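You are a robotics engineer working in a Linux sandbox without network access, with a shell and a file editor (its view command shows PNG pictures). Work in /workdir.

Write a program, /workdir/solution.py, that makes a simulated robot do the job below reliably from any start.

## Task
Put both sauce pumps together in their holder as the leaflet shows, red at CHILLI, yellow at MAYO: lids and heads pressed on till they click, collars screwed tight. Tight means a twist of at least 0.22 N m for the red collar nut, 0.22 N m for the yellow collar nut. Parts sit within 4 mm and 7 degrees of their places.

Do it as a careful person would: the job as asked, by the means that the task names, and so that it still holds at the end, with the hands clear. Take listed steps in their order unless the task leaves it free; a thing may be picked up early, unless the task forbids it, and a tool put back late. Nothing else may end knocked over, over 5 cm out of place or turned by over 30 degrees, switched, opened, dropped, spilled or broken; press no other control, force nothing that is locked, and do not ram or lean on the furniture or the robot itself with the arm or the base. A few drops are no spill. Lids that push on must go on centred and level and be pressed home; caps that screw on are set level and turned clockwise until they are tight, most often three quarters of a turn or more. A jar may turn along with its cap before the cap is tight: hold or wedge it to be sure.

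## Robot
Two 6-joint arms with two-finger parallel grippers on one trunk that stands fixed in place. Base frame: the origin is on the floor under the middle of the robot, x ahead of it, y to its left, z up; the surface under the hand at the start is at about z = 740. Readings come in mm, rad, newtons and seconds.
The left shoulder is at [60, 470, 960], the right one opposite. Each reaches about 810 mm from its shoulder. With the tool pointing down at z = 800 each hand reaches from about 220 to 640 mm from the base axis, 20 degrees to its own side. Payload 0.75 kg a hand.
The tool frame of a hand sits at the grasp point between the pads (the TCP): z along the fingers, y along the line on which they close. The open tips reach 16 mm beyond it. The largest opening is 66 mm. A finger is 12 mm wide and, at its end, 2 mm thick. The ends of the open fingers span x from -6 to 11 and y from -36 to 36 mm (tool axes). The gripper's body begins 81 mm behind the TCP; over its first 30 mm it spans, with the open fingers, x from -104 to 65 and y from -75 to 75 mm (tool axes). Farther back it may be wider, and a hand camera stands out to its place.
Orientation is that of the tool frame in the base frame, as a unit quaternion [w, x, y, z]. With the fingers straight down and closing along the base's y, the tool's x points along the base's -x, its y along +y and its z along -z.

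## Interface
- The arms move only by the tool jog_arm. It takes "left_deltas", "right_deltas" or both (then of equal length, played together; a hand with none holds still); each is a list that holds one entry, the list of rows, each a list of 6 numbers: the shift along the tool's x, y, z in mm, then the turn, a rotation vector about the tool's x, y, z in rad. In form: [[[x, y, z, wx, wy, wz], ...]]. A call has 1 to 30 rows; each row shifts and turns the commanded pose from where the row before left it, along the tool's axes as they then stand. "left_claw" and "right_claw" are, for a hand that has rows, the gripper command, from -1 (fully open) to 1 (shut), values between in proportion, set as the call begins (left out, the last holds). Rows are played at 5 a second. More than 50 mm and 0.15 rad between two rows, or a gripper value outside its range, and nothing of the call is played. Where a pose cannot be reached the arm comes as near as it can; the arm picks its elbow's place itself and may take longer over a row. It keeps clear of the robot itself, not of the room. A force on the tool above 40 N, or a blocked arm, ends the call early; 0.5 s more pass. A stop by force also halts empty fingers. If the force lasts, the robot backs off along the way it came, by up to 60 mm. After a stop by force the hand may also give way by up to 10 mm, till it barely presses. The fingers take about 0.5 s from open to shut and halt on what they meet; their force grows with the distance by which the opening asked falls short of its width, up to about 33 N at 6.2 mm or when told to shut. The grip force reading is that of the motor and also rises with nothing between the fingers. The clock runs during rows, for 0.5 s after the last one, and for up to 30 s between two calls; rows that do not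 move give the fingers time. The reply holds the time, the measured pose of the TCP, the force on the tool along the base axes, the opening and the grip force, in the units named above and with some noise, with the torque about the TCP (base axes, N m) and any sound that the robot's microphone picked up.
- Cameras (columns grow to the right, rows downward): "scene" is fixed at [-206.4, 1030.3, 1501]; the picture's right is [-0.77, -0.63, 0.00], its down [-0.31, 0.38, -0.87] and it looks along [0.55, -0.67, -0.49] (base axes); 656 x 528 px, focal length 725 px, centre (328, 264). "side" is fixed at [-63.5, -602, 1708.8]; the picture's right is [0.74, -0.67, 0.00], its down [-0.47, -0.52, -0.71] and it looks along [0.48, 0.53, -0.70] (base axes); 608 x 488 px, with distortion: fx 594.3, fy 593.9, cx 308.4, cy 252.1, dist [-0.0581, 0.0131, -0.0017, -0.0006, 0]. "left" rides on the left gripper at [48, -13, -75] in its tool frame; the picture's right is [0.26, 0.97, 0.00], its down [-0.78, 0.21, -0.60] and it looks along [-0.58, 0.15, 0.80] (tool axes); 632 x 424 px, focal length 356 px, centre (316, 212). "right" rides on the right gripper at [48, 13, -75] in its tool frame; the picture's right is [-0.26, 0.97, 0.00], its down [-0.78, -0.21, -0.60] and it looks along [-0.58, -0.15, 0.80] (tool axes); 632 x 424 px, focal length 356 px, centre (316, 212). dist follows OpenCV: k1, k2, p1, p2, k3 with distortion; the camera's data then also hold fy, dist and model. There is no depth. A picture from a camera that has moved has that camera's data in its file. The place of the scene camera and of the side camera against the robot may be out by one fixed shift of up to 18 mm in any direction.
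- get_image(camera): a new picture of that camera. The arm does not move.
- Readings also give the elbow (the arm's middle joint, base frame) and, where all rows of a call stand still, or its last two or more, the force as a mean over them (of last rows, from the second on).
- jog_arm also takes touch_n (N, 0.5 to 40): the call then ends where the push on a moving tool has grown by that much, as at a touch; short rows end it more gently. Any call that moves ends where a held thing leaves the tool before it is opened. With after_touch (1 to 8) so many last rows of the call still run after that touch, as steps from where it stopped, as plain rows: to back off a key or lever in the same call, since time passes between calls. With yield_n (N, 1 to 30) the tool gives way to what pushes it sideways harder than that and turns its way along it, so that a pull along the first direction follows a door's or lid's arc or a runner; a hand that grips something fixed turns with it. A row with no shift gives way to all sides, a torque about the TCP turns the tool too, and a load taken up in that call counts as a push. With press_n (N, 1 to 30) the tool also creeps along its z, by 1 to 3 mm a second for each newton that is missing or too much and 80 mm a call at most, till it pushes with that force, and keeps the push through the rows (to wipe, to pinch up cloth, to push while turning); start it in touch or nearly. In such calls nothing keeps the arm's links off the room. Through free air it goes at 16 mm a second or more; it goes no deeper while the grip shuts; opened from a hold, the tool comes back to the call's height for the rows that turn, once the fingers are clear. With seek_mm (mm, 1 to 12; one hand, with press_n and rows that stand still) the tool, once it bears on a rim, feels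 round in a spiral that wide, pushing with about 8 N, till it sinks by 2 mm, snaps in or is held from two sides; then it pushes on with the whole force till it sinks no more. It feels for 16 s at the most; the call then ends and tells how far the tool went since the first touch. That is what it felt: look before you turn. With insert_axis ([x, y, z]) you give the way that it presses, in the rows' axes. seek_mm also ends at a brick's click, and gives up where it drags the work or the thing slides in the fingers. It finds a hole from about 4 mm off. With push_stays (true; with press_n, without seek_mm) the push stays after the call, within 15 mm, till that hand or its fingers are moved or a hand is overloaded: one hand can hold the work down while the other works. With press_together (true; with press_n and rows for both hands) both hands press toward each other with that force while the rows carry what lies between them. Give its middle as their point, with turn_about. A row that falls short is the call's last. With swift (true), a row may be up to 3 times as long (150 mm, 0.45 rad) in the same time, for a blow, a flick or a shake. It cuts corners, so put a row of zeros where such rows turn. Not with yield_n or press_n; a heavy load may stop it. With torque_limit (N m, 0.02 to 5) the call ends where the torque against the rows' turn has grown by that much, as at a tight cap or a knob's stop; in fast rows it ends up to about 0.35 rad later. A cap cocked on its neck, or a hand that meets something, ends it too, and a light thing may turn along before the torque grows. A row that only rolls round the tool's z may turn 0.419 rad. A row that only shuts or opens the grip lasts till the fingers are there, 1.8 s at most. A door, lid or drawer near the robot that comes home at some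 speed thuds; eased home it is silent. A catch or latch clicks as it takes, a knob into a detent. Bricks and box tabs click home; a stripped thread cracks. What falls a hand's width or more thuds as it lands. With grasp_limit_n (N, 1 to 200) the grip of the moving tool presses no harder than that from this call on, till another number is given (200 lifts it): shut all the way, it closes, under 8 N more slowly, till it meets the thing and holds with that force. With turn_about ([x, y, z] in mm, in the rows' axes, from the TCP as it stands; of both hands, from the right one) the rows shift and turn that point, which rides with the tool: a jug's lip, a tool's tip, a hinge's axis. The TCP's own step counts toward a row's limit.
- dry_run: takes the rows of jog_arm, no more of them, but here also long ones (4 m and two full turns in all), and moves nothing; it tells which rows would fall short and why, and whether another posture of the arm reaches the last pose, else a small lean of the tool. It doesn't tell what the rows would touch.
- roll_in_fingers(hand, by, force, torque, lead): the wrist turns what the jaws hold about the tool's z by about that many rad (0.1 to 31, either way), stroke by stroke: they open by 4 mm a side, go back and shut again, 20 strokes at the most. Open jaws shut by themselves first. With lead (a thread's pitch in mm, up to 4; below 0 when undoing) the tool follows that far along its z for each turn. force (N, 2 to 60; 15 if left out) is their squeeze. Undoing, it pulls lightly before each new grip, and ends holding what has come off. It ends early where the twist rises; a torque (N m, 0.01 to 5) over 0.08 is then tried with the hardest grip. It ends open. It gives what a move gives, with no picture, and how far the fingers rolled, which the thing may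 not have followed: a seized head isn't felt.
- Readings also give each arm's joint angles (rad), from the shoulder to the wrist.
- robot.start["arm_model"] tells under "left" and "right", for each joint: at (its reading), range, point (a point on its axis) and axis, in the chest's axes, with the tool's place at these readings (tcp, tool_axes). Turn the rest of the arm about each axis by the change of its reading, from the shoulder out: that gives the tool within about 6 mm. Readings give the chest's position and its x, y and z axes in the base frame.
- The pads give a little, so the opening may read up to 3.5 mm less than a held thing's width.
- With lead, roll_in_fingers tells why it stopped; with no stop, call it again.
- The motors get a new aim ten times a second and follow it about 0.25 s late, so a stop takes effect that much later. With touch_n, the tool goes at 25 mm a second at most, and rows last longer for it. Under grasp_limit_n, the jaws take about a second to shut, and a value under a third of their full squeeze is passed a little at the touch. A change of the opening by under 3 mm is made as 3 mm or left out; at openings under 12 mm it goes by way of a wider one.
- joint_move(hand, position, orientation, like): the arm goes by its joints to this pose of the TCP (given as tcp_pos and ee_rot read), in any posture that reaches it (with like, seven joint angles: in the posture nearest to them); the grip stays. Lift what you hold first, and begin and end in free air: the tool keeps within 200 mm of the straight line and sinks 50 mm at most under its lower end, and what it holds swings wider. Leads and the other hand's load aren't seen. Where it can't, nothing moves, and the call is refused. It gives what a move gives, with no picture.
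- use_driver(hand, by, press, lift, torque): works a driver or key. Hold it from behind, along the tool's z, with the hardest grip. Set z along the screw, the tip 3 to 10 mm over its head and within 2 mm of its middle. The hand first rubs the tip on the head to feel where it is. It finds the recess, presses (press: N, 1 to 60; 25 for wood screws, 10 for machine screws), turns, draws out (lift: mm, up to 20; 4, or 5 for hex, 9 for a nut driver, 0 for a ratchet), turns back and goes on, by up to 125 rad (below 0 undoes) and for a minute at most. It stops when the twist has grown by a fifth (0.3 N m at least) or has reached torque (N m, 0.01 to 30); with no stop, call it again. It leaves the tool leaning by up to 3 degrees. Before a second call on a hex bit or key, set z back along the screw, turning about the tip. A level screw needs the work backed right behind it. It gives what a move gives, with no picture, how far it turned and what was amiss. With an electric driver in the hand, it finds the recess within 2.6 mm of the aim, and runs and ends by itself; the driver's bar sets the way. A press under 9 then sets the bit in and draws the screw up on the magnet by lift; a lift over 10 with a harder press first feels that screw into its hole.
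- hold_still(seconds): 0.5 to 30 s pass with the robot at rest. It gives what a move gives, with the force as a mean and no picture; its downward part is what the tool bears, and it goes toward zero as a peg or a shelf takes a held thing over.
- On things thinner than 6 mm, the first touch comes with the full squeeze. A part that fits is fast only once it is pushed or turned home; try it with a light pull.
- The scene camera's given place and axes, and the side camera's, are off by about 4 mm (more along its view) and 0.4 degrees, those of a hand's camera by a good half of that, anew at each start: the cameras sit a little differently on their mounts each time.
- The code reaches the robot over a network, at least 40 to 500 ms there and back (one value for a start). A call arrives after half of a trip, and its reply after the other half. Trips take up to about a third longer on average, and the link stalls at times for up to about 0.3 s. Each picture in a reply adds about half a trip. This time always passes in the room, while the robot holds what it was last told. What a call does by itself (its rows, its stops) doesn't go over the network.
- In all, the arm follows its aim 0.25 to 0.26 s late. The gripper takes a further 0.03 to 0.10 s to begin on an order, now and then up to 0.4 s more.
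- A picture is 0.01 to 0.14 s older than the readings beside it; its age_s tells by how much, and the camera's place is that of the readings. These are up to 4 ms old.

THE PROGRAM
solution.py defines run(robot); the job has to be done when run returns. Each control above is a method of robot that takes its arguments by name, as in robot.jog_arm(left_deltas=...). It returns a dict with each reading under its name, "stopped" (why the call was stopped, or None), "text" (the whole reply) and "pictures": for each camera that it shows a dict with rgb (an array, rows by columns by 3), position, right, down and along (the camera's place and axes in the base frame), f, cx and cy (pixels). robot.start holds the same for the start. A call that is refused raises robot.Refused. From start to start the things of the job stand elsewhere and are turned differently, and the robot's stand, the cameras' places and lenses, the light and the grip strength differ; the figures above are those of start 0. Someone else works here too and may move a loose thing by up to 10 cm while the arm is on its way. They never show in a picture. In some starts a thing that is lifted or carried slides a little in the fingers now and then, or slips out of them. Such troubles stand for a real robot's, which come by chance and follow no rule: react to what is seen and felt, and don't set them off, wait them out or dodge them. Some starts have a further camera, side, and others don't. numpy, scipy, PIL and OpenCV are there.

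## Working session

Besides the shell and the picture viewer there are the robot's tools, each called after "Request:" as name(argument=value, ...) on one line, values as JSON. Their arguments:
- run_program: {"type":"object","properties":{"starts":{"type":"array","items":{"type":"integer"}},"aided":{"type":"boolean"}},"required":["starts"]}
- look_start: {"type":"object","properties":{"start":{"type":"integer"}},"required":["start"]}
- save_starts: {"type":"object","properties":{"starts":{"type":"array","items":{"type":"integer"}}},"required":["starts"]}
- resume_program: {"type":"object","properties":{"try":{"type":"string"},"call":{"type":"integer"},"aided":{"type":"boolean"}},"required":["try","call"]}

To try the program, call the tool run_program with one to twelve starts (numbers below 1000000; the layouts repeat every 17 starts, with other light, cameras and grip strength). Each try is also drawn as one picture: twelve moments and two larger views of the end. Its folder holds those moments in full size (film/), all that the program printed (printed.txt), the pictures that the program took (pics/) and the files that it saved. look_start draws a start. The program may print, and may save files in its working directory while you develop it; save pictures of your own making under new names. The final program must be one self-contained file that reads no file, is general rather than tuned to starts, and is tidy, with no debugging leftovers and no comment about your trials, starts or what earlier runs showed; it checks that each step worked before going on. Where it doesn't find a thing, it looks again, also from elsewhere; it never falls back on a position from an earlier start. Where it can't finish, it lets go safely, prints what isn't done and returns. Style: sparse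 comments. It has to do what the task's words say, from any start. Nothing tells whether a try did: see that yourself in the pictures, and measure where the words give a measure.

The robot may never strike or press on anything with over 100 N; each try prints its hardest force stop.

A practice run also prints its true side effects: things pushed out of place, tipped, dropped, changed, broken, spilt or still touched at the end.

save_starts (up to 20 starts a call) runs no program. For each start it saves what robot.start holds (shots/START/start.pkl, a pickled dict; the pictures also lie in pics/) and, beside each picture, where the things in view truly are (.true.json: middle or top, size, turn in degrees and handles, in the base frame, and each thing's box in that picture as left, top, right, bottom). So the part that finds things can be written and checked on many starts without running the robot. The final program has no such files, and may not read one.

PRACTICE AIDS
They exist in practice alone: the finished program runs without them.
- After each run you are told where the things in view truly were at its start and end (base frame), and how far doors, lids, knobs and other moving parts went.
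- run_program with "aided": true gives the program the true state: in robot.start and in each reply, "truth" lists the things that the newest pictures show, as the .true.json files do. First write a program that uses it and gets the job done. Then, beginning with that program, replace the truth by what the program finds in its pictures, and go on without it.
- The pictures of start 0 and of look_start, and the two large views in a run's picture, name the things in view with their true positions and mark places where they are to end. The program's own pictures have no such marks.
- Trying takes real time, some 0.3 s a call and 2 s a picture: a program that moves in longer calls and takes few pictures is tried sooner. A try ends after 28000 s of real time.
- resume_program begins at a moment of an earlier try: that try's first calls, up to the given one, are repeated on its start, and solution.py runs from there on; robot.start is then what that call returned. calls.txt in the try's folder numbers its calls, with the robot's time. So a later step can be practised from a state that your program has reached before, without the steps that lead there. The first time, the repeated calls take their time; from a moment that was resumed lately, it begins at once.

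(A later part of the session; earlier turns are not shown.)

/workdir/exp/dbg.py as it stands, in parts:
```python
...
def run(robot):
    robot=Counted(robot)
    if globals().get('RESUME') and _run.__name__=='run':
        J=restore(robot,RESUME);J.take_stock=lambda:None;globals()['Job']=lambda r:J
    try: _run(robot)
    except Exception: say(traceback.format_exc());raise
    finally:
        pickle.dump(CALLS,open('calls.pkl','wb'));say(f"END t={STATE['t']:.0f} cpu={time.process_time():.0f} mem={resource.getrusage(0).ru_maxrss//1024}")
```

Request:
run_program(starts=[11,12,0,5], aided=true)

```text
start 11: the program crashed; ended at 1832 s after 1428 calls; force stops 0; side effects: none; picture: runs/031_start11/film.png
truly, at the start (base frame, mm): twin pump holder middle [456.0, 29.0, 767.0], turned -115.0 degrees; red banded jar middle [661.0, 371.0, 803.0], turned -90.0 degrees; pump barrel middle [566.0, 385.0, 812.0], turned -90.0 degrees; valve ball middle [382.0, 221.0, 747.0], turned 105.0 degrees; return spring middle [519.0, 219.0, 772.0], turned 135.0 degrees; red plunger middle [579.0, -406.0, 786.0], turned -90.0 degrees; yellow banded jar middle [661.0, -319.0, 803.0], turned -90.0 degrees; pump barrel middle [566.0, -305.0, 812.0], turned -90.0 degrees; valve ball middle [389.0, -397.0, 747.0], turned 16.0 degrees; return spring middle [535.0, -469.0, 772.0], turned -89.0 degrees; yellow plunger middle [527.0, 327.0, 786.0], turned 42.0 degrees; red jar lid middle [670.0, -425.0, 762.0], turned -88.0 degrees; red collar nut middle [466.0, 383.0, 759.0], turned -90.0 degrees; red spout head middle [340.0, 282.0, 753.0], turned -94.0 degrees; yellow jar lid middle [661.0, 259.0, 762.0], turned -90.0 degrees; yellow collar nut middle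 [497.0, -314.0, 759.0], turned 163.0 degrees
truly, at the end (base frame, mm): twin pump holder middle [456.0, 29.0, 767.0], turned -116.0 degrees; red banded jar middle [480.0, 83.0, 803.0], turned -165.0 degrees; pump barrel middle [481.0, 83.0, 823.0], turned 176.0 degrees; return spring middle [481.0, 83.0, 848.0], turned 50.0 degrees; red plunger middle [481.0, 82.0, 910.0], turned -74.0 degrees; yellow banded jar middle [431.0, -23.0, 803.0], turned -82.0 degrees; pump barrel middle [432.0, -24.0, 823.0], turned -135.0 degrees; valve ball middle [297.0, -42.0, 747.0], turned 177.0 degrees; return spring middle [432.0, -24.0, 848.0], turned 7.0 degrees; yellow plunger middle [432.0, -24.0, 910.0], turned 45.0 degrees; red jar lid middle [480.0, 83.0, 865.0], turned -160.0 degrees; red collar nut middle [480.0, 83.0, 881.0], turned -167.0 degrees; red spout head middle [340.0, 282.0, 753.0], turned -94.0 degrees; yellow jar lid middle [431.0, -23.0, 865.0], turned -105.0 degrees; yellow collar nut middle [497.0, -314.0, 759.0], turned 163.0 degrees; yellow spout head middle [443.0, -408.0, 761.0], turned -162.0 degrees
the right hand missed its grip; trying again
the spring slipped out of the fingers; trying again
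stopped in row 1 (left hand): the held thing left the tool; the commanded pose is now the measured one; trying again
Traceback (most recent call last):
  File "solution.py", line 1625, in install
    self.fasten(arm, part, pump)
    ~~~~~~~~~~~^^^^^^^^^^^^^^^^^
  File "solution.py", line 1724, in g
    try: r=f(self,*a,**k)
           ~^^^^^^^^^^^^^
  File "solution.py", line 1584, in fasten
    elif self.tighten(part):
         ~~~~~~~~~~~~^^^^^^
  File "solution.py", line 1724, in g
    try: r=f(self,*a,**k)
           ~^^^^^^^^^^^^^
  File "solution.py", line 1569, in tighten
    arm.follow([goal], wedge * goal[:3, 1] - min(3 * wedge, 9) * Z)
    ~~~~~~~~~~^^^^^^^^^^^^^^^^^^^^^^^^^^^^^^^^^^^^^^^^^^^^^^^^^^^^^
  File "solution.py", line 819, in follow
    self.play(aims, **options)
    ~~~~~~~~~^^^^^^^^^^^^^^^^^
  File "solution.py", line 802, in play
    self.halt(reply["stopped"] or f"the {self.name} arm fell short")
    ~~~~~~~~~^^^^^^^^^^^^^^^^^^^^^^^^^^^^^^^^^^^^^^^^^^^^^^^^^^^^^^^
  File "solution.py", line 806, in halt
    raise Trouble(reason)
<run_path>.Trouble: stopped in row 1 (left hand): the held thing left the tool; the commanded pose is now the measured one

During handling of the above exception, another exception occurred:

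Traceback (most recent call last):
  File "solution.py", line 1767, in run
    try: _run(robot)
         ~~~~^^^^^^^
  File "solution.py", line 1654, in run
    job.assemble()
    ~~~~~~~~~~~~^^
  File "solution.py", line 1647, in assemble
    self.install(max(parts, key=lambda t: side * t.middle[1]), pump)
    ~~~~~~~~~~~~^^^^^^^^^^^^^^^^^^^^^^^^^^^^^^^^^^^^^^^^^^^^^^^^^^^^
  File "solution.py", line 1724, in g
    try: r=f(self,*a,**k)
           ~^^^^^^^^^^^^^
  File "solution.py", line 1630, in install
    self.back_off()
    ~~~~~~~~~~~~~^^
  File "solution.py", line 1774, in back_off
    if TR[0]>2: raise SystemError('too many troubles')
                ^^^^^^^^^^^^^^^^^^^^^^^^^^^^^^^^^^^^^^
SystemError: too many troubles

start 12: the program crashed; ended at 256 s after 157 calls; force stops 0; side effects: none; picture: runs/031_start12/film.png
truly, at the start (base frame, mm): twin pump holder middle [508.0, 21.0, 767.0], turned -85.0 degrees; red banded jar middle [661.0, 421.0, 803.0], turned -90.0 degrees; pump barrel middle [566.0, 435.0, 812.0], turned -90.0 degrees; valve ball middle [430.0, 422.0, 755.0], turned 97.0 degrees; return spring middle [587.0, 382.0, 772.0], turned 75.0 degrees; red plunger middle [540.0, -314.0, 786.0], turned -19.0 degrees; yellow banded jar middle [661.0, -269.0, 803.0], turned -90.0 degrees; pump barrel middle [566.0, -255.0, 812.0], turned -90.0 degrees; valve ball middle [487.0, -260.0, 755.0], turned 44.0 degrees; return spring middle [566.0, -395.0, 772.0], turned -90.0 degrees; yellow plunger middle [522.0, 382.0, 786.0], turned -55.0 degrees; red jar lid middle [661.0, -381.0, 762.0], turned -90.0 degrees; red collar nut middle [466.0, 433.0, 759.0], turned -90.0 degrees; red spout head middle [475.0, 294.0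, 761.0], turned 164.0 degrees; yellow jar lid middle [661.0, 309.0, 762.0], turned -90.0 degrees; yellow collar nut middle [343.0, -285.0, 751.0], turned 124.0 degrees
truly, at the end (base frame, mm): twin pump holder middle [508.0, 21.0, 767.0], turned -85.0 degrees; red banded jar middle [657.0, 425.0, 803.0], turned -89.0 degrees; pump barrel middle [566.0, 435.0, 812.0], turned -90.0 degrees; valve ball middle [430.0, 422.0, 755.0], turned 97.0 degrees; return spring middle [587.0, 382.0, 772.0], turned 75.0 degrees; red plunger middle [540.0, -314.0, 786.0], turned -19.0 degrees; yellow banded jar middle [661.0, -269.0, 803.0], turned -90.0 degrees; pump barrel middle [566.0, -255.0, 812.0], turned -90.0 degrees; valve ball middle [487.0, -260.0, 755.0], turned 44.0 degrees; return spring middle [566.0, -395.0, 772.0], turned -90.0 degrees; yellow plunger middle [522.0, 382.0, 786.0], turned -55.0 degrees; red jar lid middle [661.0, -381.0, 762.0], turned -90.0 degrees; red collar nut middle [466.0, 433.0, 759.0], turned -90.0 degrees; red spout head middle [475.0, 294.0, 761.0], turned 164.0 degrees; yellow jar lid middle [661.0, 309.0, 762.0], turned -90.0 degrees; yellow collar nut middle [343.0, -285.0, 751.0], turned 124.0 degrees
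the red jar slipped out of the fingers; trying again
the left hand missed its grip; trying again
the left hand missed its grip; trying again
Traceback (most recent call last):
  File "solution.py", line 1619, in install
    self.take(arm, part, grip)
    ~~~~~~~~~^^^^^^^^^^^^^^^^^
  File "solution.py", line 1724, in g
    try: r=f(self,*a,**k)
           ~^^^^^^^^^^^^^
  File "solution.py", line 1408, in take
    self.close_on(arm, goal, grip)
    ~~~~~~~~~~~~~^^^^^^^^^^^^^^^^^
  File "solution.py", line 1724, in g
    try: r=f(self,*a,**k)
           ~^^^^^^^^^^^^^
  File "solution.py", line 1388, in close_on
    raise Trouble(f"the {arm.name} hand missed its grip")
<run_path>.Trouble: the left hand missed its grip

During handling of the above exception, another exception occurred:

Traceback (most recent call last):
  File "solution.py", line 1767, in run
    try: _run(robot)
         ~~~~^^^^^^^
  File "solution.py", line 1654, in run
    job.assemble()
    ~~~~~~~~~~~~^^
  File "solution.py", line 1647, in assemble
    self.install(max(parts, key=lambda t: side * t.middle[1]), pump)
    ~~~~~~~~~~~~^^^^^^^^^^^^^^^^^^^^^^^^^^^^^^^^^^^^^^^^^^^^^^^^^^^^
  File "solution.py", line 1724, in g
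    try: r=f(self,*a,**k)
           ~^^^^^^^^^^^^^
  File "solution.py", line 1630, in install
    self.back_off()
    ~~~~~~~~~~~~~^^
  File "solution.py", line 1774, in back_off
    if TR[0]>2: raise SystemError('too many troubles')
                ^^^^^^^^^^^^^^^^^^^^^^^^^^^^^^^^^^^^^^
SystemError: too many troubles

start 0: the program crashed; ended at 1290 s after 927 calls; force stops 0; side effects: sp spring red is still touched; picture: runs/031_start0/film.png
truly, at the start (base frame, mm): twin pump holder middle [480.0, 108.0, 767.0], turned 151.0 degrees; red banded jar middle [717.0, 480.0, 803.0], turned 92.0 degrees; pump barrel middle [616.0, 485.0, 812.0], turned -90.0 degrees; valve ball middle [440.0, 281.0, 747.0], turned 23.0 degrees; return spring middle [609.0, 365.0, 772.0], turned 12.0 degrees; red plunger middle [624.0, -144.0, 778.0], turned 7.0 degrees; yellow banded jar middle [711.0, -219.0, 803.0], turned -90.0 degrees; pump barrel middle [625.0, -251.0, 769.0], turned -33.0 degrees; valve ball middle [488.0, -230.0, 755.0], turned 167.0 degrees; return spring middle [584.0, -372.0, 772.0], turned 57.0 degrees; yellow plunger middle [616.0, 415.0, 786.0], turned -90.0 degrees; red jar lid middle [711.0, -331.0, 762.0], turned -90.0 degrees; red collar nut middle [516.0, 483.0, 759.0], turned -90.0 degrees; red spout head middle [340.0, 312.0, 753.0], turned -114.0 degrees; yellow jar lid middle [711.0, 359.0, 762.0], turned -90.0 degrees; yellow collar nut middle [336.0, -182.0, 751.0], turned -171.0 degrees
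truly, at the end (base frame, mm): twin pump holder middle [441.0, 131.0, 767.0], turned 158.0 degrees; red banded jar middle [496.0, 109.0, 803.0], turned 96.0 degrees; pump barrel middle [389.0, 153.0, 823.0], turned -78.0 degrees; valve ball middle [389.0, 153.0, 829.0], turned 52.0 degrees; return spring middle [430.0, 148.0, 892.0], turned 40.0 degrees; red plunger middle [624.0, -144.0, 778.0], turned 7.0 degrees; yellow banded jar middle [390.0, 154.0, 803.0], turned -31.0 degrees; pump barrel middle [496.0, 109.0, 823.0], turned -130.0 degrees; valve ball middle [496.0, 109.0, 829.0], turned 39.0 degrees; return spring middle [590.0, 95.0, 750.0], turned 63.0 degrees; yellow plunger middle [616.0, 415.0, 786.0], turned -90.0 degrees; red jar lid middle [496.0, 109.0, 865.0], turned -75.0 degrees; red collar nut middle [516.0, 483.0, 759.0], turned -90.0 degrees; red spout head middle [340.0, 312.0, 753.0], turned -114.0 degrees; yellow jar lid middle [390.0, 154.0, 865.0], turned -74.0 degrees; yellow collar nut middle [336.0, -182.0, 751.0], turned -171.0 degrees
the barrel is no longer where it was; trying again
the left arm does not get to its goal; trying again
the spring sticks on its way down; trying again
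Traceback (most recent call last):
  File "solution.py", line 1624, in install
    self.insert(arm, pump)
    ~~~~~~~~~~~^^^^^^^^^^^
  File "solution.py", line 1724, in g
    try: r=f(self,*a,**k)
           ~^^^^^^^^^^^^^
  File "solution.py", line 1507, in insert
    raise Trouble(f"the {part} sticks on its way down")
<run_path>.Trouble: the spring sticks on its way down

During handling of the above exception, another exception occurred:

Traceback (most recent call last):
  File "solution.py", line 1767, in run
    try: _run(robot)
         ~~~~^^^^^^^
  File "solution.py", line 1654, in run
    job.assemble()
    ~~~~~~~~~~~~^^
  File "solution.py", line 1647, in assemble
    self.install(max(parts, key=lambda t: side * t.middle[1]), pump)
    ~~~~~~~~~~~~^^^^^^^^^^^^^^^^^^^^^^^^^^^^^^^^^^^^^^^^^^^^^^^^^^^^
  File "solution.py", line 1724, in g
    try: r=f(self,*a,**k)
           ~^^^^^^^^^^^^^
  File "solution.py", line 1630, in install
    self.back_off()
    ~~~~~~~~~~~~~^^
  File "solution.py", line 1774, in back_off
    if TR[0]>2: raise SystemError('too many troubles')
                ^^^^^^^^^^^^^^^^^^^^^^^^^^^^^^^^^^^^^^
SystemError: too many troubles

start 5: the program crashed; ended at 1200 s after 797 calls; force stops 0; side effects: none; picture: runs/031_start5/film.png
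truly, at the start (base frame, mm): twin pump holder middle [495.0, -77.0, 767.0], turned -83.0 degrees; red banded jar middle [661.0, 321.0, 803.0], turned -90.0 degrees; pump barrel middle [559.0, 362.0, 763.0], turned 86.0 degrees; valve ball middle [434.0, 110.0, 747.0], turned -81.0 degrees; return spring middle [545.0, 216.0, 772.0], turned -138.0 degrees; red plunger middle [566.0, -425.0, 786.0], turned -90.0 degrees; yellow banded jar middle [661.0, -369.0, 803.0], turned -90.0 degrees; pump barrel middle [535.0, -335.0, 767.0], turned 148.0 degrees; valve ball middle [396.0, -404.0, 747.0], turned -71.0 degrees; return spring middle [566.0, -495.0, 772.0], turned -90.0 degrees; yellow plunger middle [515.0, 280.0, 786.0], turned 89.0 degrees; red jar lid middle [661.0, -481.0, 762.0], turned -90.0 degrees; red collar nut middle [466.0, 333.0, 759.0], turned -90.0 degrees; red spout head middle [349.0, 328.0, 753.0], turned -96.0 degrees; yellow jar lid middle [661.0, 209.0, 762.0], turned -90.0 degrees; yellow collar nut middle [498.0, -495.0, 759.0], turned 100.0 degrees
truly, at the end (base frame, mm): twin pump holder middle [495.0, -77.0, 767.0], turned -83.0 degrees; red banded jar middle [489.0, -18.0, 803.0], turned -114.0 degrees; pump barrel middle [489.0, -17.0, 823.0], turned 112.0 degrees; valve ball middle [434.0, 110.0, 747.0], turned -81.0 degrees; return spring middle [545.0, 216.0, 772.0], turned -138.0 degrees; red plunger middle [566.0, -425.0, 786.0], turned -90.0 degrees; yellow banded jar middle [501.0, -136.0, 803.0], turned -96.0 degrees; pump barrel middle [501.0, -136.0, 823.0], turned 139.0 degrees; valve ball middle [396.0, -404.0, 747.0], turned -71.0 degrees; return spring middle [566.0, -495.0, 772.0], turned -90.0 degrees; yellow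 plunger middle [515.0, 280.0, 786.0], turned 89.0 degrees; red jar lid middle [489.0, -18.0, 865.0], turned -51.0 degrees; red collar nut middle [466.0, 333.0, 759.0], turned -90.0 degrees; red spout head middle [349.0, 328.0, 753.0], turned -96.0 degrees; yellow jar lid middle [501.0, -136.0, 865.0], turned 144.0 degrees; yellow collar nut middle [498.0, -495.0, 759.0], turned 100.0 degrees
the barrel is no longer where it was; trying again
the left hand has no room there; trying again
no grip brings the ball to its place; trying again
Traceback (most recent call last):
  File "solution.py", line 1618, in install
    arm, grip, place = self.plan_transfer(part, pump)
                       ~~~~~~~~~~~~~~~~~~^^^^^^^^^^^^
  File "solution.py", line 1233, in plan_transfer
    raise Trouble(f"no grip brings the {part} to its place")
<run_path>.Trouble: no grip brings the ball to its place

During handling of the above exception, another exception occurred:

Traceback (most recent call last):
  File "solution.py", line 1767, in run
    try: _run(robot)
         ~~~~^^^^^^^
  File "solution.py", line 1654, in run
    job.assemble()
    ~~~~~~~~~~~~^^
  File "solution.py", line 1647, in assemble
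    self.install(max(parts, key=lambda t: side * t.middle[1]), pump)
    ~~~~~~~~~~~~^^^^^^^^^^^^^^^^^^^^^^^^^^^^^^^^^^^^^^^^^^^^^^^^^^^^
  File "solution.py", line 1724, in g
    try: r=f(self,*a,**k)
           ~^^^^^^^^^^^^^
  File "solution.py", line 1630, in install
    self.back_off()
    ~~~~~~~~~~~~~^^
  File "solution.py", line 1774, in back_off
    if TR[0]>2: raise SystemError('too many troubles')
                ^^^^^^^^^^^^^^^^^^^^^^^^^^^^^^^^^^^^^^
SystemError: too many troubles
```

```bash
cd /workdir; sed -i 's/except Exception: say(traceback.format_exc());raise/except Exception as e: say(traceback.format_exc());builtins.print("CRASH",repr(e))/' exp/dbg.py; cat > tools/lg.sh <<'E'
#!/bin/bash
# lg.sh run from to [width]: squeezed log lines between two call numbers
awk -v a=$2 -v b=$3 '$1+0>=a && $1+0<=b' /workdir/runs/$1/log.txt | sed 's/ slack.*//; s/\[ */[/g; s/ *\]/]/g; s/  */ /g; s/truth d/T/g' | cut -c1-${4:-150}
E
chmod +x tools/lg.sh; tail -qn1 runs/031_start*/log.txt; tools/lg.sh 031_start11 80 720 | grep -v -e "confirm" -e " T[0-9]* T" -e "inspect" -e "match" -e insert -e " take" | cut -c1-110
```

```text
 927  END t=1290 cpu=85 mem=279
1428  END t=1832 cpu=112 mem=280
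 157  END t=256 cpu=41 mem=274
 797  END t=1200 cpu=77 mem=283
 86 best (0) tray [559.4 313.5 764.] [-54. -54. -54.]
 86 best (0) tray [559.7 -375.5 763.9] [-53. -52. -52.]
 86 best (0) leaflet [716.4 -31.6 871.1] [-23. -21. -20.]
 86 best (0) holder [448.4 29.4 767.7] [-54. -5.]
 86 best (0) red jar [656.1 370.4 803.4] [-44. -5. -4.]
 86 best (0) yellow jar [654.8 -319.7 803.4] [-36. -5.]
 86 best (0) red lid [662.1 -424.7 762.1] [-23. -21. -20.]
 86 best (0) yellow lid [654.9 256.9 762.1] [-31. -5.]
 86 best (0) red nut [460.5 383.5 759.6] [-47. -5.]
 86 best (0) yellow nut [490.9 -314. 759.7] [-38. -5.]
 86 best (0) red head [333.2 282.5 753.5] [-38. -37. -29.]
 86 best (0) yellow head [435.6 -408.5 761.5] [-36. -23. -22.]
 86 best (0) red plunger [572.3 -406. 786.1] [-49. -5.]
 86 best (0) yellow plunger [520.9 326.9 786.] [-47. -5.]
 86 best (0) barrel [561.4 384.8 812.2] [-50. -46. -5.]
 86 best (0) barrel [558.8 -305. 812.5] [-46. -5.]
 86 best (0) spring [513. 218.1 772.] [-43. -5.]
 86 best (0) spring [528.2 -470.1 772.] [-29. -5.]
 86 best (0) ball [375.9 220.7 747.] [-37. -31. -5.]
 86 best (0) ball [382.3 -397.1 747.] [-31. -5.]
 86 install red jar [t=93]
 93 settle (0) [0.4 0.7 2.4 0.3 0. -0.]
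 94 settle (0) [-0.9 -0.5 -0. 0. 0. 0.1]
 95 close_on left (3) w 2.6 lean 1 miss [-0.4 -1.1 2.3]
 111 fit jar 0.77/397 d[1.8 -0.2 -2.9 0.9 0.3 0.8] | holder 0.71/335 d[-0.3 0.4 0.2 0.1 0.2 0.1]
 111 feed left holder 0 0.8 
 118 settle (6) [-0.6 0.4 -1.3 0.5 0.1 0.2]
 120 descend (2) [-1.1 2. -8.9] F[-1.9 1.6 9.4] T[5.8 -0.1 0.1] y-91 t1
 132 settle (10) [-0.4 0.1 -0.3 0.9 0.4 -0.]
 134 descend (2) [-1.2 1.7 -8.6] F[-2.2 2.5 11.5] T[5.9 -0.3 -0.5] y-91 t1
 147 fit jar 0.80/382 d[0.9 -0.2 -0. 0.1 0.4 -0.4] | holder 0.63/443 d[-0.5 -1.2 0.1 -0. -0.1 -0.1]
 153 settle (5) [0.2 0.5 -0.4 0.1 0.3 0.1]
 154 descend (1) [-2. 2.7 -10.5] F[0.6 -0.4 3.3] T[5.5 1. -0.6] y-90 t1
 157 settle (1) [0.3 0.3 -1.4 0.3 -0.1 -0.2]
 159 descend (2) [-0.6 0.4 -0.1] F[0.1 -0.8 0.] T[6.1 0.5 -1.2] y-91 t0
 165 descend (6) [-1.5 1. -0.8] F[-0.6 1.3 11.4] T[5.9 1.4 -0.8] y-90 t0
 169 fit jar 0.89/184 d[-1.6 1.2 -0.3 -0.8 -0.4 -2.1] | holder 0.64/224 d[0.2 0.2 -0.4 0.1 -0.1 -0.]
 171 fasten left red jar 
 176 fit jar 0.84/250 d[-0.5 0.1 -0. -0. 0.1 -2.7] | holder 0.70/144 d[0. 0.1 0. 0.4 0. 0.1]
 176 check_seat left red jar (5) 1.1
 176 install yellow jar [t=222]
 188 settle (2) [0.6 0.1 1.3 -0.4 -0.4 0.3]
 191 settle (2) [-0.1 -0.3 -1. -0.5 0.1 -0.1]
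 192 close_on right (7) w 2.6 lean 1 miss [-0.1 -0.4 -1.4]
 208 fit jar 0.80/438 d[1.1 1.5 0.4 -0.8 -0.1 -0.9] | holder 0.71/344 d[0.2 -0.4 0.1 -0.4 0.1 -0.2]
 208 feed right holder 0 0.8 
 212 settle (3) [-0.1 0.3 1.4 0.2 -0.2 -0.]
 215 descend (3) [2.8 -2.7 -5.] F[-4. -2.6 7.3] T[7.2 -1.2 0.3] y-78 t3
 218 settle (1) [-0.1 0.4 0.6 0.2 0. -0.1]
 221 descend (3) [1.6 -2.3 0.2] F[-3.9 -3.7 -0.9] T[6.8 -1.7 -0.5] y-78 t3
 228 descend (7) [-0.6 -3.8 -1.3] F[-0.2 0. 11.3] T[6.9 -0.7 -0.3] y-78 t2
 232 fit jar 0.85/253 d[-2.7 -0.3 -0.1 -0. -1.6 -0.6] | holder 0.73/198 d[0.4 0.2 0.2 0.1 0.1 -0.1]
 234 fasten right yellow jar 
 242 fit jar 0.84/269 d[0.4 -0.5 -0.8 0.8 1.2 -2.3] | holder 0.75/110 d[0.8 -0.2 -0. -0.4 -0. 0.1]
 242 check_seat right yellow jar (8) 0.7
 242 install red lid [t=311]
 251 settle (1) [-0.3 -0. 1.7 -0.6 -0. 0.1]
 253 settle (1) [-1. 0.6 -0.9 -0.4 0.2 0.2]
 256 PRINT the right hand missed its grip; trying again
 256 back_off 
 257 locate red lid 
 270 best (0) red lid [635.7 -358.6 761.9] [-32. -28. -27.]
 284 fit tray 0.39/169 d[0.3 0.4 0. 0. -0. 0.5] | tray 0.54/651 d[0.1 -0.2 0. -0.1 -0.2 -0.2]
 284 tray T0 | tray T1 
 291 settle (1) [0.8 -0.3 1.9 0.1 -0.1 -0.1]
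 292 settle (0) [-0.4 -0.8 -0.2 -0.1 0.1 0.2]
 293 close_on right (4) w 38.1 lean 32 miss [-2.1 -1.2 -0.8]
 308 fit lid 0.66/591 d[-2.2 0.3 -0.6 0.4 -0.9 -0.4] | holder 0.84/167 d[-0. 0.1 0.2 -0.4 -0.3 0.2] | jar 0.84
 308 feed right jar 0 0.6 
 319 settle (10) [1.4 1.2 5.1 -0.8 -0.4 -0.6]
 320 descend (1) [-3.2 0. -7.] F[2. 2. 3.6] T[5.6 0.4 0.] y-71 t0
 323 settle (1) [0.3 -0.1 -0.1 -0.1 -0. 0.2]
 324 descend (1) [-3.3 -2.3 -6.7] F[2.1 0.6 6.8] T[4.8 -0.1 0.3] y-71 t1
 338 fit lid 0.67/576 d[-0.3 -0. -0.7 -0.7 -2.2 -0.7] | holder 0.72/173 d[0.3 -0.2 0.1 0. -0.1 -0.] | jar 0.84
 349 settle (10) [-0.8 -0.7 -1.3 -0.8 0.4 -0.3]
 350 descend (1) [-3.2 -1.5 -7.5] F[2.8 1.7 5.3] T[5.2 0.1 -0.5] y-71 t3
 353 settle (1) [-0.1 -0.4 1.4 -0. 0.4 0.1]
 354 descend (1) [1.3 -1.1 -6.3] F[-0.4 -0.2 5.1] T[5.2 0.7 -0.3] y-70 t1
 365 settle (9) [0.1 0. -1.3 -0.6 0.1 -0.1]
 366 descend (1) [-1.7 -1.1 -6.9] F[-2.1 -2.7 3.2] T[5.3 0.2 0.1] y-71 t1
 381 fit lid 0.69/663 d[-0.4 -0.2 -0.7 0.8 -1.6 0.2] | holder 0.84/156 d[-0.2 0. 0.8 -0.3 0. 0.2] | jar 0.84/2
 387 settle (5) [0.1 0.2 -1. -0.6 -0.2 -0.2]
 388 descend (1) [-2.6 -1.3 -8.2] F[-3.4 -5.1 2.9] T[5.6 0.8 -0.2] y-70 t2
 400 settle (10) [-0.3 0.4 0.8 -0.5 0.7 0.4]
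 401 descend (1) [0.5 -3.2 -7.] F[0.8 0.2 3.2] T[5.4 0.7 -1.] y-70 t2
 413 settle (10) [-0.4 1. 2.4 -0.4 0.2 0.1]
 414 descend (1) [-2.1 -1.1 -8.] F[1. 0.9 2.6] T[6.1 0.6 -1.] y-70 t2
 426 fit lid 0.66/628 d[-0.1 -0. 0.2 -0.1 0.2 0.1] | holder 0.79/196 d[-0. -0.7 -0.2 -0. -0.3 -0.1] | jar 0.91
 428 settle (1) [-0.3 -0.2 -1.5 -0.3 0.3 -0.]
 429 descend (1) [-2.3 -2.3 -7.] F[2.2 0.5 5.8] T[6.2 0.7 0.] y-70 t1
 437 settle (6) [0.1 0.1 -0.9 0. 0.4 0.]
 440 descend (3) [0.4 -1.6 -2.4] F[-5.1 -7. -0.1] T[6. 1.2 -0.4] y-70 t1
 443 descend (3) [-0.1 -2.6 -2.3] F[1.3 2.1 4.2] T[5.4 0.8 -0.3] y-70 t1
 447 fit lid 0.67/343 d[-0.2 0.1 0. -0.2 -0.7 0.7] | holder 0.87/125 d[0.5 0. -0.1 0. -0.1 -0.] | jar 0.84/167
 447 press right 21 
 448 > [472.7 74.3 881.6] [3.7 4.9 9.4] [10. -2. -2.] 37.8 T[5.1 0.9 -0.3] y-70 t0
 449 > [472.2 73.7 881.6] [0.7 1.9 9.9] [13. -3. -7.] 37.8 T[5.7 0.6 -0.3] y-70 t0
 450 !! right jog_arm None ['heard: snap'] [471.8 73.5 880.9] 37.8
 450 > [471.8 73.5 880.9] [1. 2.5 11.4] [16. -19. -1.] 37.8 T[5.2 0.8 -0.6] y-69 t0
 451 > [471.7 73.7 881.1] [-1.4 -2.6 0.6] [-6. -2. 3.] 37.8 T[5.2 0.6 -0.8] y-69 t0
 453 fasten right red lid 
 459 fit lid 0.66/385 d[0.3 0.4 0.1 0.1 -0.5 -2.9] | holder 0.76/147 d[-0.3 -0. -0.2 0.1 0.3 -0.2] | jar 0.90/
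 459 check_seat right red lid (6) 0.8
 459 install yellow lid [t=570]
 472 settle (5) [-2. 0.7 -3.7 0.3 0.3 0.]
 474 settle (1) [0.4 0.6 0. 0.2 -0.3 0.2]
 475 close_on left (9) w 37.8 lean 16 miss [1. 0.6 0.6]
 494 fit lid 0.59/549 d[-1. 0.5 0.1 -0.5 0.1 0.2] | holder 0.61/211 d[-0.2 -0.7 -0.4 0.6 -0.1 -0.1] | jar 0.71
 494 feed left jar 0 0.6 
 501 settle (6) [-0. 0. 1.2 0.7 -0.3 -0.1]
 502 descend (1) [-1.7 2.2 -6.6] F[0.8 -1.7 4.8] T[4.6 0.2 -0.6] y-101 t3
 506 settle (2) [0.3 0.4 0.4 -0.2 0.3 -0.2]
 508 descend (2) [-0.7 0.8 -4.8] F[-2.4 3. 7.6] T[5.6 -0.2 -0.8] y-102 t4
 525 fit lid 0.57/606 d[-0.2 -0.6 -0.7 0. -2.5 -0.9] | holder 0.73/208 d[0.1 1. 0.3 0.2 0.3 0.2] | jar 0.84/35
 536 settle (10) [-0.1 -0.7 -1.4 -0.4 -0.5 0.1]
 539 descend (3) [-0.2 1.5 -3.1] F[1.5 -2.8 6.1] T[5.9 0.7 -2.1] y-102 t0
 546 settle (5) [-0.4 -0.3 -0.8 0.1 0.2 -0.1]
 547 descend (1) [-3.1 2.7 -8.6] F[0.5 -1.3 5.9] T[5.9 -0. -1.6] y-102 t1
 558 settle (9) [-0. 0.5 -0.6 -0.1 -0.7 0.2]
 561 descend (3) [-0.7 0.9 -2.7] F[-2.5 3.9 6.7] T[6. -0.2 -0.7] y-104 t0
 564 descend (3) [-0.2 1.1 -2.8] F[-3.1 1.7 6.1] T[6. -0.2 -1.8] y-104 t0
 568 fit lid 0.63/325 d[-0.6 0.7 1.1 -0.4 0.7 -0.3] | holder 0.72/123 d[-0.8 1. 0. 0.5 0.8 -0.] | jar 0.92/127
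 568 press left 21 
 569 > [428.1 -23.8 886.3] [1.3 -0.9 10.2] [0. 6. -5.] 37.8 T[4.5 0.7 -0.6] y-104 t0
 570 > [428. -23.6 886.2] [2.7 -5.2 10.8] [-6. -8. 4.] 37.8 T[4.6 0.5 -0.5] y-104 t0
 571 > [427.6 -22.9 886.2] [2.7 -5.1 13.2] [-2. 2. 5.] 37.8 T[5.1 -0.3 -0.5] y-104 t0
 572 !! left jog_arm None ['heard: snap'] [427.9 -23.5 884.9] 37.8
 572 > [427.9 -23.5 884.9] [-2.7 2.1 17.6] [-5. 3. 6.] 37.8 T[4.9 0.2 -0.2] y-104 t0
 573 > [428.2 -24.2 885.1] [0.2 -1.4 7.1] [20. 8. 7.] 37.8 T[4.6 -0. 0.5] y-105 t0
 575 fasten left yellow lid 
 582 fit lid 0.67/360 d[-0.2 0.1 -0.2 -0.5 -0.9 3.1] | holder 0.70/103 d[0.5 0.2 -0.4 -0.2 -0.7 0.1] | jar 0.8
 582 check_seat left yellow lid (7) 0.2
 582 install barrel [t=719]
 593 settle (2) [0.2 -0.5 1.8 -0.6 -0.1 0.1]
 598 settle (4) [0.3 -0.7 1.3 0.1 -0. -0.3]
 599 close_on left (9) w 37.8 lean 16 miss [-0.3 -1.4 0.5]
 617 fit barrel 0.77/303 d[0.1 -0.3 0.8 -0.1 -0.4 -0.6] | holder 0.79/71 d[-0.3 0.2 -0.9 -0. 0.4 0.2] | jar 0.
 617 feed left lid 0 4 
 618 settle (0) [-0.6 1.5 -0. -0.3 0. 0.3]
 619 descend (1) [-0.4 0.6 2.2] F[5. -5.5 1.8] T[5.5 -0.2 -1.2] y-93 t1
 619 feed left lid 55 1 
 626 settle (6) [0.1 -0.7 -0.9 0.2 -0. -0.5]
 629 descend (3) [-1.6 -0.5 -0.4] F[0.2 0.1 1.3] T[5.7 0. -1.8] y-92 t1
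 635 descend (6) [-1.5 -0.1 -0.1] F[0.8 0.1 1.7] T[5.9 -0.4 -0.8] y-93 t0
 639 fit barrel 0.52/121 d[-33.4 -2.2 4.3 0.8 -16.2 0.3] | holder 0.72/62 d[0.1 -1.2 0.4 0.1 -0.2 -0.3] | jar 
 641 settle (1) [-0.2 0.3 0.9 -0.3 -0.1 0.1]
 644 descend (3) [0.1 1.1 0.4] F[1.5 0.2 7.3] T[6.5 2.1 -1.5] y-91 t2
 648 fit barrel 0.53/111 d[-33.4 2. -3.8 -0.8 -14.9 0.5] | holder 0.76/60 d[-0.1 -1.1 -0.3 0.1 0.2 0.1] | jar 
 650 fasten left barrel 
 655 fit barrel 0.71/131 d[-0.1 3. 0.4 0.3 -0.1 3.4] | holder 0.70/74 d[0.2 0.5 0.3 -0. 0.2 0.1] | jar 0.87/11
 655 check_seat left barrel (5) 0.4
 655 install barrel [t=813]
 667 settle (0) [0.5 -0.7 0.5 0.4 -0.1 -0.]
 668 settle (0) [0.8 -0.4 0.8 0.4 -0.1 -0.1]
 669 close_on right (3) w 37.4 lean 16 miss [0.7 -0.3 2.3]
 684 fit barrel 0.63/317 d[0.4 -0.9 -1.9 0.6 0.4 -0.3] | holder 0.85/48 d[0.3 -0.3 0.9 -0.4 -0.1 0.4] | jar 0.
 684 feed right lid 0 4 
 686 settle (1) [1. 0.6 3.3 0.2 -0.2 -0.1]
 687 descend (1) [-0.8 -0.9 1.2] F[4.5 6.4 1.6] T[6.7 0.5 -0.3] y-136 t0
 687 feed right lid 55 1 
 689 settle (1) [-0.3 0.4 1.9 0. -0. 0.2]
 691 descend (2) [0.5 1.2 -0.5] F[-1.2 -0.6 -0.4] T[6.1 0.6 -0.] y-136 t0
 697 descend (6) [-1.5 -0.1 0.4] F[0. 1. 1.3] T[6.3 1.4 0.] y-136 t0
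 701 fit barrel 0.68/128 d[0.7 0.8 -1.2 -0. -0.2 0.8] | holder 0.69/12 d[0.4 0.6 -0.2 0.1 -0.1 -0.2] | jar 0.8
 703 fasten right barrel 
 710 fit barrel 0.58/184 d[0.1 -1.3 0.4 -0.3 -0.1 -1.] | holder 0.82/100 d[-0.3 -0.6 0.2 -0.2 -0.4 -0.2] | jar
 710 check_seat right barrel (7) 0.4
 710 install ball [t=889]
 710 locate ball 
```

```bash
cd /workdir && tools/lg.sh 031_start11 711 1500 | grep -v -e "confirm" -e " T[0-9]* T" -e "inspect" -e insert -e " take" -e settle -e fasten | cut -c1-100 | grep -v "match.* 0\.[4-9]"
```

```text
 726 fit tray 0.67/605 d[1. 0.2 -0. -0. -0. -0.2] | tray 0.81/36 d[-0.2 -0.9 0. 0. -0. -1.1]
 726 tray T0 | tray T1 
 731 match ball 0.38 d[-0.1 0. -1.2 -0. 0. 0.3] T[4.6 -0.9 1.3] y105 t0
 736 close_on left (5) w 12.2 lean 0 miss [0.1 0.7 0.9]
 757 match ball 0.39 d[0.5 0.1 -2.9 -0. -0. -0.] T[5.8 0.2 -1.] y106 t24
 757 match ball 0.37 d[1.1 0. -2.9 -0. -0. -0.] T[5.8 0.2 -1.] y106 t24
 757 match ball 0.39 d[-0.1 0.1 -2.9 0. -0. -0.] T[5.8 0.2 -1.] y106 t24
 757 match ball 0.39 d[-0.8 0. -2.6 -0. -0. -0.] T[5.7 0.2 -1.] y106 t24
 757 fit ball 0.57/40 d[-2.4 0.1 -3.7 -0. -25. 0.] | holder 0.73/45 d[-0.4 -0.5 -0.7 0.1 0.1 -0.1] |
 757 feed left barrel 0 1 
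 762 descend (0) [0.5 0.2 1.9] F[-1. -1.8 6.9] T[6.3 -0. -1.2] y106 t23
 762 descend (0) [5.7 0.6 1.9] F[-1. -1.8 6.9] T[6.3 -0. -1.2] y106 t23
 766 fit ball 0.73/40 d[0.2 -0.2 -0.9 0. 0. -0.] | holder 0.59/14 d[-0.6 0.5 0.2 0. -0.1 -0.] | jar 
 776 fit ball 0.00/0 d[0. 0. 0. 0. 0. 0.] | holder 0.84/9 d[0.5 -0.2 0.1 -0.1 -0. 0.] | jar 0.88/48 
 776 check_seat left ball (8) 0.0
 776 install ball [t=983]
 776 locate ball 
 792 fit tray 0.68/64 d[0.1 0. 0. 0. 0. -1.8] | tray 0.64/723 d[1.2 1.9 -0. 0.1 -0.1 0.6]
 792 tray T0 | tray T0 
 803 close_on right (7) w 12.2 lean 0 miss [-3.1 -0.3 -1.8]
 822 match ball 0.27 d[-4.1 0.1 3.8 0. 0. 0.] T[-2.1 0.2 -0.7] y25 t23
 822 match ball 0.30 d[-4.1 0.1 5.5 0. 0. 0.] T[-3.3 0.1 0.2] y25 t23
 822 fit ball 0.34/49 d[-10.6 0.2 3.3 0. -40. -0.] | holder 0.81/60 d[-0.3 -0.7 -0.5 -0.5 0.1 0.1] |
 822 feed right barrel 0 1 
 828 descend (1) [-0.8 -1. -0.7] F[3.9 5.2 2.2] T[-3.2 0.6 0.7] y24 t20
 828 descend (0) [5.2 -0.6 -0.7] F[3.9 5.2 2.2] T[-3.2 0.6 0.7] y24 t20
 832 fit ball 0.54/47 d[12.3 -0.3 6.5 -0. 25. -0.] | holder 0.75/50 d[0.8 0.1 -0.2 0. 0.4 -0.4] | ja
 841 fit ball 0.00/0 d[0. 0. 0. 0. 0. 0.] | holder 0.74/40 d[-0.2 -0.2 0. 0.3 -0.2 0.3] | jar 0.89/1
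 841 check_seat right ball (7) 0.0
 841 install spring [t=1066]
 854 close_on left (6) w 19.8 lean 16 miss [-0.3 -0.4 0.3]
 856 !! left jog_arm stopped in row 5 (left hand): the held thing left the tool; the commanded pose 
 857 PRINT the spring slipped out of the fingers; trying again
 857 back_off 
 858 locate spring 
 874 match spring 0.22 d[-10.2 5.2 0. 0. -0. 1.3] T[18.7 -7.2 -175.4] y110 t0
 874 best (0) spring [520.9 221.2 772.] [-15. -13. -11.]
 891 fit tray 0.50/747 d[0.3 0.7 0. 0. 0. 0.7] | tray 0.67/58 d[1.7 -0.7 0. 0. -0. 1.]
 891 tray T0 | tray T0 
 906 close_on left (6) w 18.9 lean 16 miss [-0.5 0.5 -0.4]
 924 fit spring 0.56/204 d[0. 0.9 0.1 -1. -5.3 1.7] | holder 0.83/77 d[0.7 0.8 0.5 0.6 0.5 -0.2] | j
 924 feed left barrel 0 0.6 
 927 descend (1) [-0. -0.3 2.9] F[6.2 -5.6 0.4] T[4.9 -0.9 -1.] y143 t5
 929 descend (2) [-0.6 -0.1 0.8] F[4.9 -4.6 2.5] T[4.5 -1.7 -0.5] y143 t5
 933 fit spring 0.73/37 d[-0.1 0.2 4.8 -0.2 1. 0.] | holder 0.77/73 d[-0.2 0.2 0.5 0. 0.1 0.] | jar 
 944 fit spring 0.00/0 d[0. 0. 0. 0. 0. 0.] | holder 0.96/9 d[1.1 -0.5 0. 0.1 -0. 0.] | jar 0.54/79 
 944 check_seat left spring (9) 0.0
 944 install spring [t=1226]
 959 close_on right (10) w 19.8 lean 8 miss [1.5 0.6 1.5]
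 974 fit spring 0.53/181 d[-4.3 0.6 -3.2 -0.5 -0.2 -0.1] | holder 0.85/105 d[-1.1 0. 0.3 -0.5 -0.4 0
 974 feed right barrel 0 0.6 
 986 descend (1) [-1. -2.9 -13.6] F[1.3 0.2 9.5] T[7.3 3. -1.6] y7 t7
 999 descend (1) [-0.8 -3.3 -13.4] F[1.3 1.3 9.3] T[6.6 3.5 -1.5] y7 t7
1016 fit spring 0.48/173 d[-4.8 -0.1 1.2 0.6 -5.4 -0.7] | holder 0.81/149 d[0.3 -0.7 -0.8 -0.2 -0.4 
1028 descend (1) [0. -2.2 -11.8] F[1.5 2.9 6.6] T[6.2 0.4 -0.7] y7 t1
1036 descend (1) [-2.5 0.4 -12.3] F[4.2 4.2 5.5] T[5.5 0.1 -0.2] y7 t1
1044 descend (1) [0.1 0.1 0.9] F[5.8 7.2 1.2] T[6.5 0.2 -1.] y7 t1
1046 descend (2) [1. 0.4 1.4] F[2.5 2.9 -0.4] T[6.9 0.3 -0.7] y7 t1
1050 fit spring 0.64/46 d[-2.4 0. 8.9 -0.8 1.7 -0.5] | holder 0.84/59 d[0.3 0.3 -0.1 -0.1 0.6 -0.1] 
1060 match spring 0.00 d[0. 0. 0. 0. 0. 0.] T[8.1 1.1 0.] y7 t0
1060 fit spring 0.00/0 d[0. 0. 0. 0. 0. 0.] | holder 0.82/15 d[-0.3 -0.1 -0. -0.1 -0.4 0.1] | jar 0.
1060 check_seat right spring (8) 0.0
1060 install red plunger [t=1362]
1069 close_on right (4) w 10.2 lean 40 miss [0.2 -1.4 1.9]
1084 fit plunger 0.65/274 d[-4.8 0.3 -0.2 -0.5 0. -1.4] | holder 0.79/101 d[2.8 0.5 -0.2 0.1 0.1 0.3
1084 feed right barrel 0 0.6 
1096 descend (1) [-4.5 -2. -13.8] F[2.9 3.4 7.8] T[5.1 -1.4 -1.] y14 t1
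1102 descend (1) [1. -1.1 0.7] F[4.5 5.3 0.6] T[5.2 -1.6 -1.5] y14 t2
1105 descend (3) [-0.3 -3.5 -2.] F[-0.6 -0.1 4.9] T[5.1 -1.3 -0.9] y14 t2
1109 fit plunger 0.76/151 d[3.6 -0.3 -4.5 0.4 1.2 -0.6] | holder 0.92/50 d[-1.3 -1.6 0.3 -0. -0.4 -0
1114 descend (3) [-2.2 -3.3 -3.4] F[1. 1.1 7.7] T[6.6 1.5 -2.3] y14 t3
1118 fit plunger 0.67/133 d[1.6 -0.1 1.5 0.4 -0.2 -0.1] | holder 0.93/49 d[0.3 0.3 0.6 0.1 -0.3 -0.1
1127 fit plunger 0.86/79 d[0.4 -2. -3.2 -1.6 0.2 3.7] | holder 0.78/29 d[0.2 -0. -0. -0.4 -0.1 -0.2]
1127 check_seat right red plunger (7) -2.0
1127 install yellow plunger [t=1440]
1141 close_on left (8) w 10.6 lean 24 miss [0.5 -0.3 0.6]
1159 fit plunger 0.70/279 d[-1.6 1.2 0.5 -0.4 0.8 0.8] | holder 0.66/76 d[1.1 -3.2 -0.1 0.1 0.1 -0.1
1159 feed left barrel 0 0.6 
1168 descend (4) [-0.9 -0.6 1.3] F[0.1 -0.3 2.4] T[5.4 0.7 -0.1] y43 t1
1172 descend (4) [-2.4 1.7 -1.] F[0.1 1. 6.] T[4.1 1.6 -0.9] y43 t0
1176 fit plunger 0.76/146 d[2.1 -1. -0.6 0.9 1.8 -0.7] | holder 0.82/34 d[1.9 -0.7 0.2 0.2 -0. 0.1] 
1186 fit plunger 0.71/127 d[0.2 0.8 -0.5 -0.4 -1.7 0.2] | holder 0.81/12 d[0.1 -0.1 -0. -0. -0.1 0.]
1186 check_seat left yellow plunger (8) 0.1
1186 install red nut [t=1522]
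1199 close_on left (5) w 50.9 lean 8 miss [-0.2 -0.7 0.7]
1215 fit nut 0.78/395 d[-1. 0.1 -0.5 0.2 -0. 1.5] | jar 0.87/133 d[0.7 -2. -0.4 -0.2 -0.1 0.] | lid 
1215 feed left plunger 0 4 
1219 descend (2) [-0.5 -1.1 2.4] F[6. -4.8 1.3] T[5.3 -0.5 -1.1] y-66 t0
1219 feed left plunger 17.5 0.6 
1231 descend (1) [-3.2 3.4 -14.8] F[1.9 -1.4 10.6] T[4.4 0.1 -0.8] y-66 t2
1237 descend (1) [1.4 -0.1 1.] F[6.4 -3.8 0.3] T[4.3 -0.6 -0.9] y-67 t1
1237 feed left barrel 0 0.6 
1249 descend (1) [-2.5 3.4 -10.2] F[0.5 -0.8 7.4] T[5.1 -0.3 -1.2] y-66 t1
1256 descend (1) [-2.4 1.5 -10.] F[0.9 0.4 6.2] T[5.3 -0.3 -1.] y-66 t1
1267 fit nut 0.69/286 d[0.1 -0. -0.3 -0.4 1.2 -0.1] | jar 0.91/158 d[0. 0.3 0.6 0.2 -0. -0.] | lid 0
1276 descend (5) [-2.2 0.7 -1.1] F[0.4 -1.1 5.] T[5.1 -0.4 -1.1] y-66 t0
1280 descend (4) [-1. 0.6 -0.9] F[-0.4 0.7 6.3] T[5.3 0.3 -0.9] y-66 t0
1284 fit nut 0.80/171 d[0.5 -0. -0.7 0.4 0.9 0.1] | jar 0.86/43 d[0.4 0.8 -0.2 -0.3 0. 0.] | lid 0.6
1294 fit nut 0.79/253 d[-0.3 -0.7 -1.7 0.2 -0.2 -2.5] | jar 0.88/90 d[0.3 0.8 0.4 0.2 0.1 -0.] | lid
1294 check_seat left red nut (8) 8.8
1294 screw red nut 2.9382342476469603 
1310 close_on left (8) w 50.6 lean 9 miss [-0. -0.2 -3.3]
1310 stroke red nut -18.461470253867247 (16) left -140
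1388 fit nut 0.79/223 d[1.8 -3.6 -1.1 0.3 -1. -1.1] | jar 0.87/96 d[0.6 0.4 0.4 0. 0.1 -0.] | lid 0.
1388 check_seat left red nut (7) -0.3
1388 tighten red nut 
1389 > [336. 23.3 1002.5] [1. 4.7 -0.6] [3. -5. 5.] 65.6 T[6.1 0.6 0.2] y-106 t0 T[5.4 0.5 0.3] y-10
1391 > [333. -477.9 1044.4] [3.2 1.1 1.2] [0. -5. -4.] 65.6 T[6.1 0.6 0.2] y-106 t0 T[5.4 0.5 0.3] y
1393 > [477.4 75.7 938.8] [2.3 -1.7 1.5] [1. 4. -3.] 65.9 T[6.1 0.6 0.2] y-106 t0 T[5.4 0.5 0.3] y-1
1394 > [477.5 75.8 938.7] [1.5 -1. 0.6] [-5. 1. -4.] 65.9 T[6.1 0.6 0.2] y-106 t0 T[5.4 0.5 0.3] y-1
1396 > [476.5 77.3 908.4] [5. -5.3 -0.7] [-2. 3. -4.] 65.9 T[6.1 0.6 0.2] y-106 t0 T[5.8 0.7 -0.7] y
1397 > [476.6 79.4 913.9] [6.5 -6.2 1.] [7. -4. 0.] 65.9 T[6.1 0.6 0.2] y-106 t0 T[5.8 0.7 -0.7] y-1
1398 > [476.8 79.2 898.8] [0.3 -0.6 0.8] [6. 2. -5.] 65.9 T[6.1 0.6 0.2] y-106 t0 T[5.8 0.7 -0.7] y-
1399 > [476.4 79.9 894.9] [-0.4 -0.3 1.1] [-5. 3. -3.] 65.9 T[6.1 0.6 0.2] y-106 t0 T[5.8 0.7 -0.7] 
1400 > [476.4 80.3 894.4] [-0.2 -0.9 5.3] [-4. 10. -2.] 50.6 T[6.1 0.6 0.2] y-106 t0 T[5.8 0.7 -0.7]
1400 close_on left (5) w 50.6 lean 8 miss [0.6 0.1 0.2]
1400 stroke red nut -6.283185307179586 (12) left -130
1401 > [477.7 80.4 894.6] [3.9 -3.6 3.] [-1. 9. 13.] 50.6 T[7.1 0.6 0.2] y-110 t0 T[6.8 0.7 -0.7] y-
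1402 > [478.7 81.1 894.7] [3.4 -2.2 4.3] [4. 13. 22.] 50.6 T[8.1 1.6 1.2] y-115 t0 T[7.8 1.7 -0.7] y
1403 > [478.9 81.4 894.8] [1.3 -1.3 5.] [18. 13. 22.] 50.6 T[8.1 1.6 1.2] y-118 t0 T[7.8 1.7 -0.7] y
1404 > [478.7 80.4 894.9] [0.5 -0.9 7.5] [1. 4. 28.] 50.6 T[8.1 1.6 1.2] y-122 t1 T[7.8 1.7 -0.7] y-
1405 > [478.2 80.5 894.7] [0.8 -3.1 8.3] [-22. 8. 30.] 50.6 T[8.1 1.6 1.2] y-127 t1 T[7.8 1.7 -0.7] 
1406 > [477.9 81.6 894.] [2.5 -4.5 12.3] [-2. 9. 25.] 50.6 T[7.1 2.6 0.2] y-132 t0 T[6.8 2.7 -0.7] y
1407 > [478.3 81.6 893.8] [3.4 -5.2 11.9] [-28. 15. 24.] 50.6 T[8.1 2.6 0.2] y-137 t0 T[7.8 2.7 -0.7
1408 > [478.5 81.5 894.] [1.2 -3.6 11.8] [-34. 8. 25.] 50.6 T[8.1 2.6 0.2] y-142 t0 T[7.8 2.7 -0.7] 
1409 > [478.1 81.6 893.6] [2.5 -5.4 11.3] [-25. 20. 24.] 50.6 T[7.1 2.6 0.2] y-146 t0 T[6.8 2.7 -0.7
1410 > [477.7 81.3 893.5] [0.9 -6.5 12.3] [-31. 29. 23.] 50.6 T[7.1 2.6 0.2] y-151 t0 T[6.8 2.7 -0.7
1411 > [477.8 81. 893.4] [-1.3 -4.2 12.1] [-37. 27. 25.] 50.6 T[7.1 2.6 0.2] y-156 t0 T[6.8 2.7 -0.7
1412 > [478.4 81. 893.1] [-2.8 -3.5 12.6] [-33. 32. 27.] 50.9 T[8.1 2.6 0.2] y-161 t0 T[7.8 2.7 -0.7
1413 > [478.8 81.4 893.2] [-4.5 -1.4 9.8] [-37. 41. 24.] 50.9 T[8.1 2.6 0.2] y-166 t0 T[7.8 2.7 -0.7
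1414 > [479. 81.3 893.1] [-3.6 -3.5 14.6] [-29. 45. 40.] 50.9 T[8.1 2.6 0.2] y-168 t0 T[7.8 2.7 -0.7
1415 > [479.3 80.6 892.3] [-11.9 1.9 15.3] [-18. 47. 41.] 50.9 T[8.1 2.6 0.2] y-170 t0 T[8.8 2.7 -0.
1416 > [480.2 79.6 891.3] [-14.2 4.4 15.8] [-22. 41. 34.] 51.2 T[9.1 2.6 0.2] y-172 t0 T[8.8 2.7 -0.
1417 > [480.4 77.9 890.5] [-10.8 3. 14.6] [-6. 55. 36.] 51.2 T[9.1 2.6 0.2] y-173 t0 T[8.8 2.7 -0.7]
1418 > [480.9 76.5 888.7] [-12. 3.2 15.3] [2. 51. 32.] 51.2 T[9.1 2.6 1.2] y-174 t0 T[8.8 2.7 -0.7] 
1419 > [481.1 73.8 886.9] [-13.7 3.7 15.2] [7. 51. 3.] 49.9 T[9.1 2.6 1.2] y-174 t0 T[8.8 2.7 -0.7] 
1420 > [481. 71.7 884.7] [-13.2 4.9 14.5] [10. 51. 29.] 49.6 T[9.1 2.6 1.2] y-174 t0 T[8.8 2.7 -0.7]
1421 > [481.7 68.8 882.8] [-14.8 6.7 14.2] [2. 49. 32.] 49.6 T[9.1 1.6 1.2] y-174 t1 T[8.8 1.7 -0.7]
1422 > [481. 64.4 882.4] [-11.1 3.1 18.6] [31. 91. 6.] 48.0 T[9.1 0.6 1.2] y-173 t1 T[8.8 0.7 0.3] y
1423 > [479.3 60.7 882.7] [-17.7 9.1 18.2] [18. 71. 11.] 46.1 T[9.1 -0.4 1.2] y-172 t2 T[8.8 -1.3 0.
1424 > [478.3 56.1 883.1] [-19.5 8.4 17.6] [29. 70. 24.] 44.8 T[9.1 -2.4 2.2] y-170 t3 T[8.8 -3.3 0.
1425 > [477.6 51.5 884.] [-16.6 9.1 17.7] [35. 41. -3.] 41.3 T[10.1 -3.4 2.2] y-166 t4 T[10.8 -4.3 1
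1426 > [478.9 46.4 885.8] [-14.4 6. 15.6] [33. 9. 32.] 37.4 T[13.1 -4.4 4.2] y-163 t6 T[13.8 -5.3 2.
1427 !! left jog_arm stopped in row 1 (left hand): the held thing left the tool; the commanded pose 
1427 > [478.3 38.4 883.8] [-3.9 3.3 -0.9] [-5. -3. 0.] 0.0 T[5.1 3.6 0.2] y-160 t0 T[4.8 3.7 -0.7] y
1428 > [479.1 37.7 883.7] [2.2 -2.4 0.5] [1. 4. 0.] 0.0 T[5.1 3.6 0.2] y-160 t0 T[4.8 3.7 -0.7] y-16
1428 PRINT stopped in row 1 (left hand): the held thing left the tool; the commanded pose is now the
1428 Traceback (most recent call last):
1428 END t=1832 cpu=112 mem=280
```

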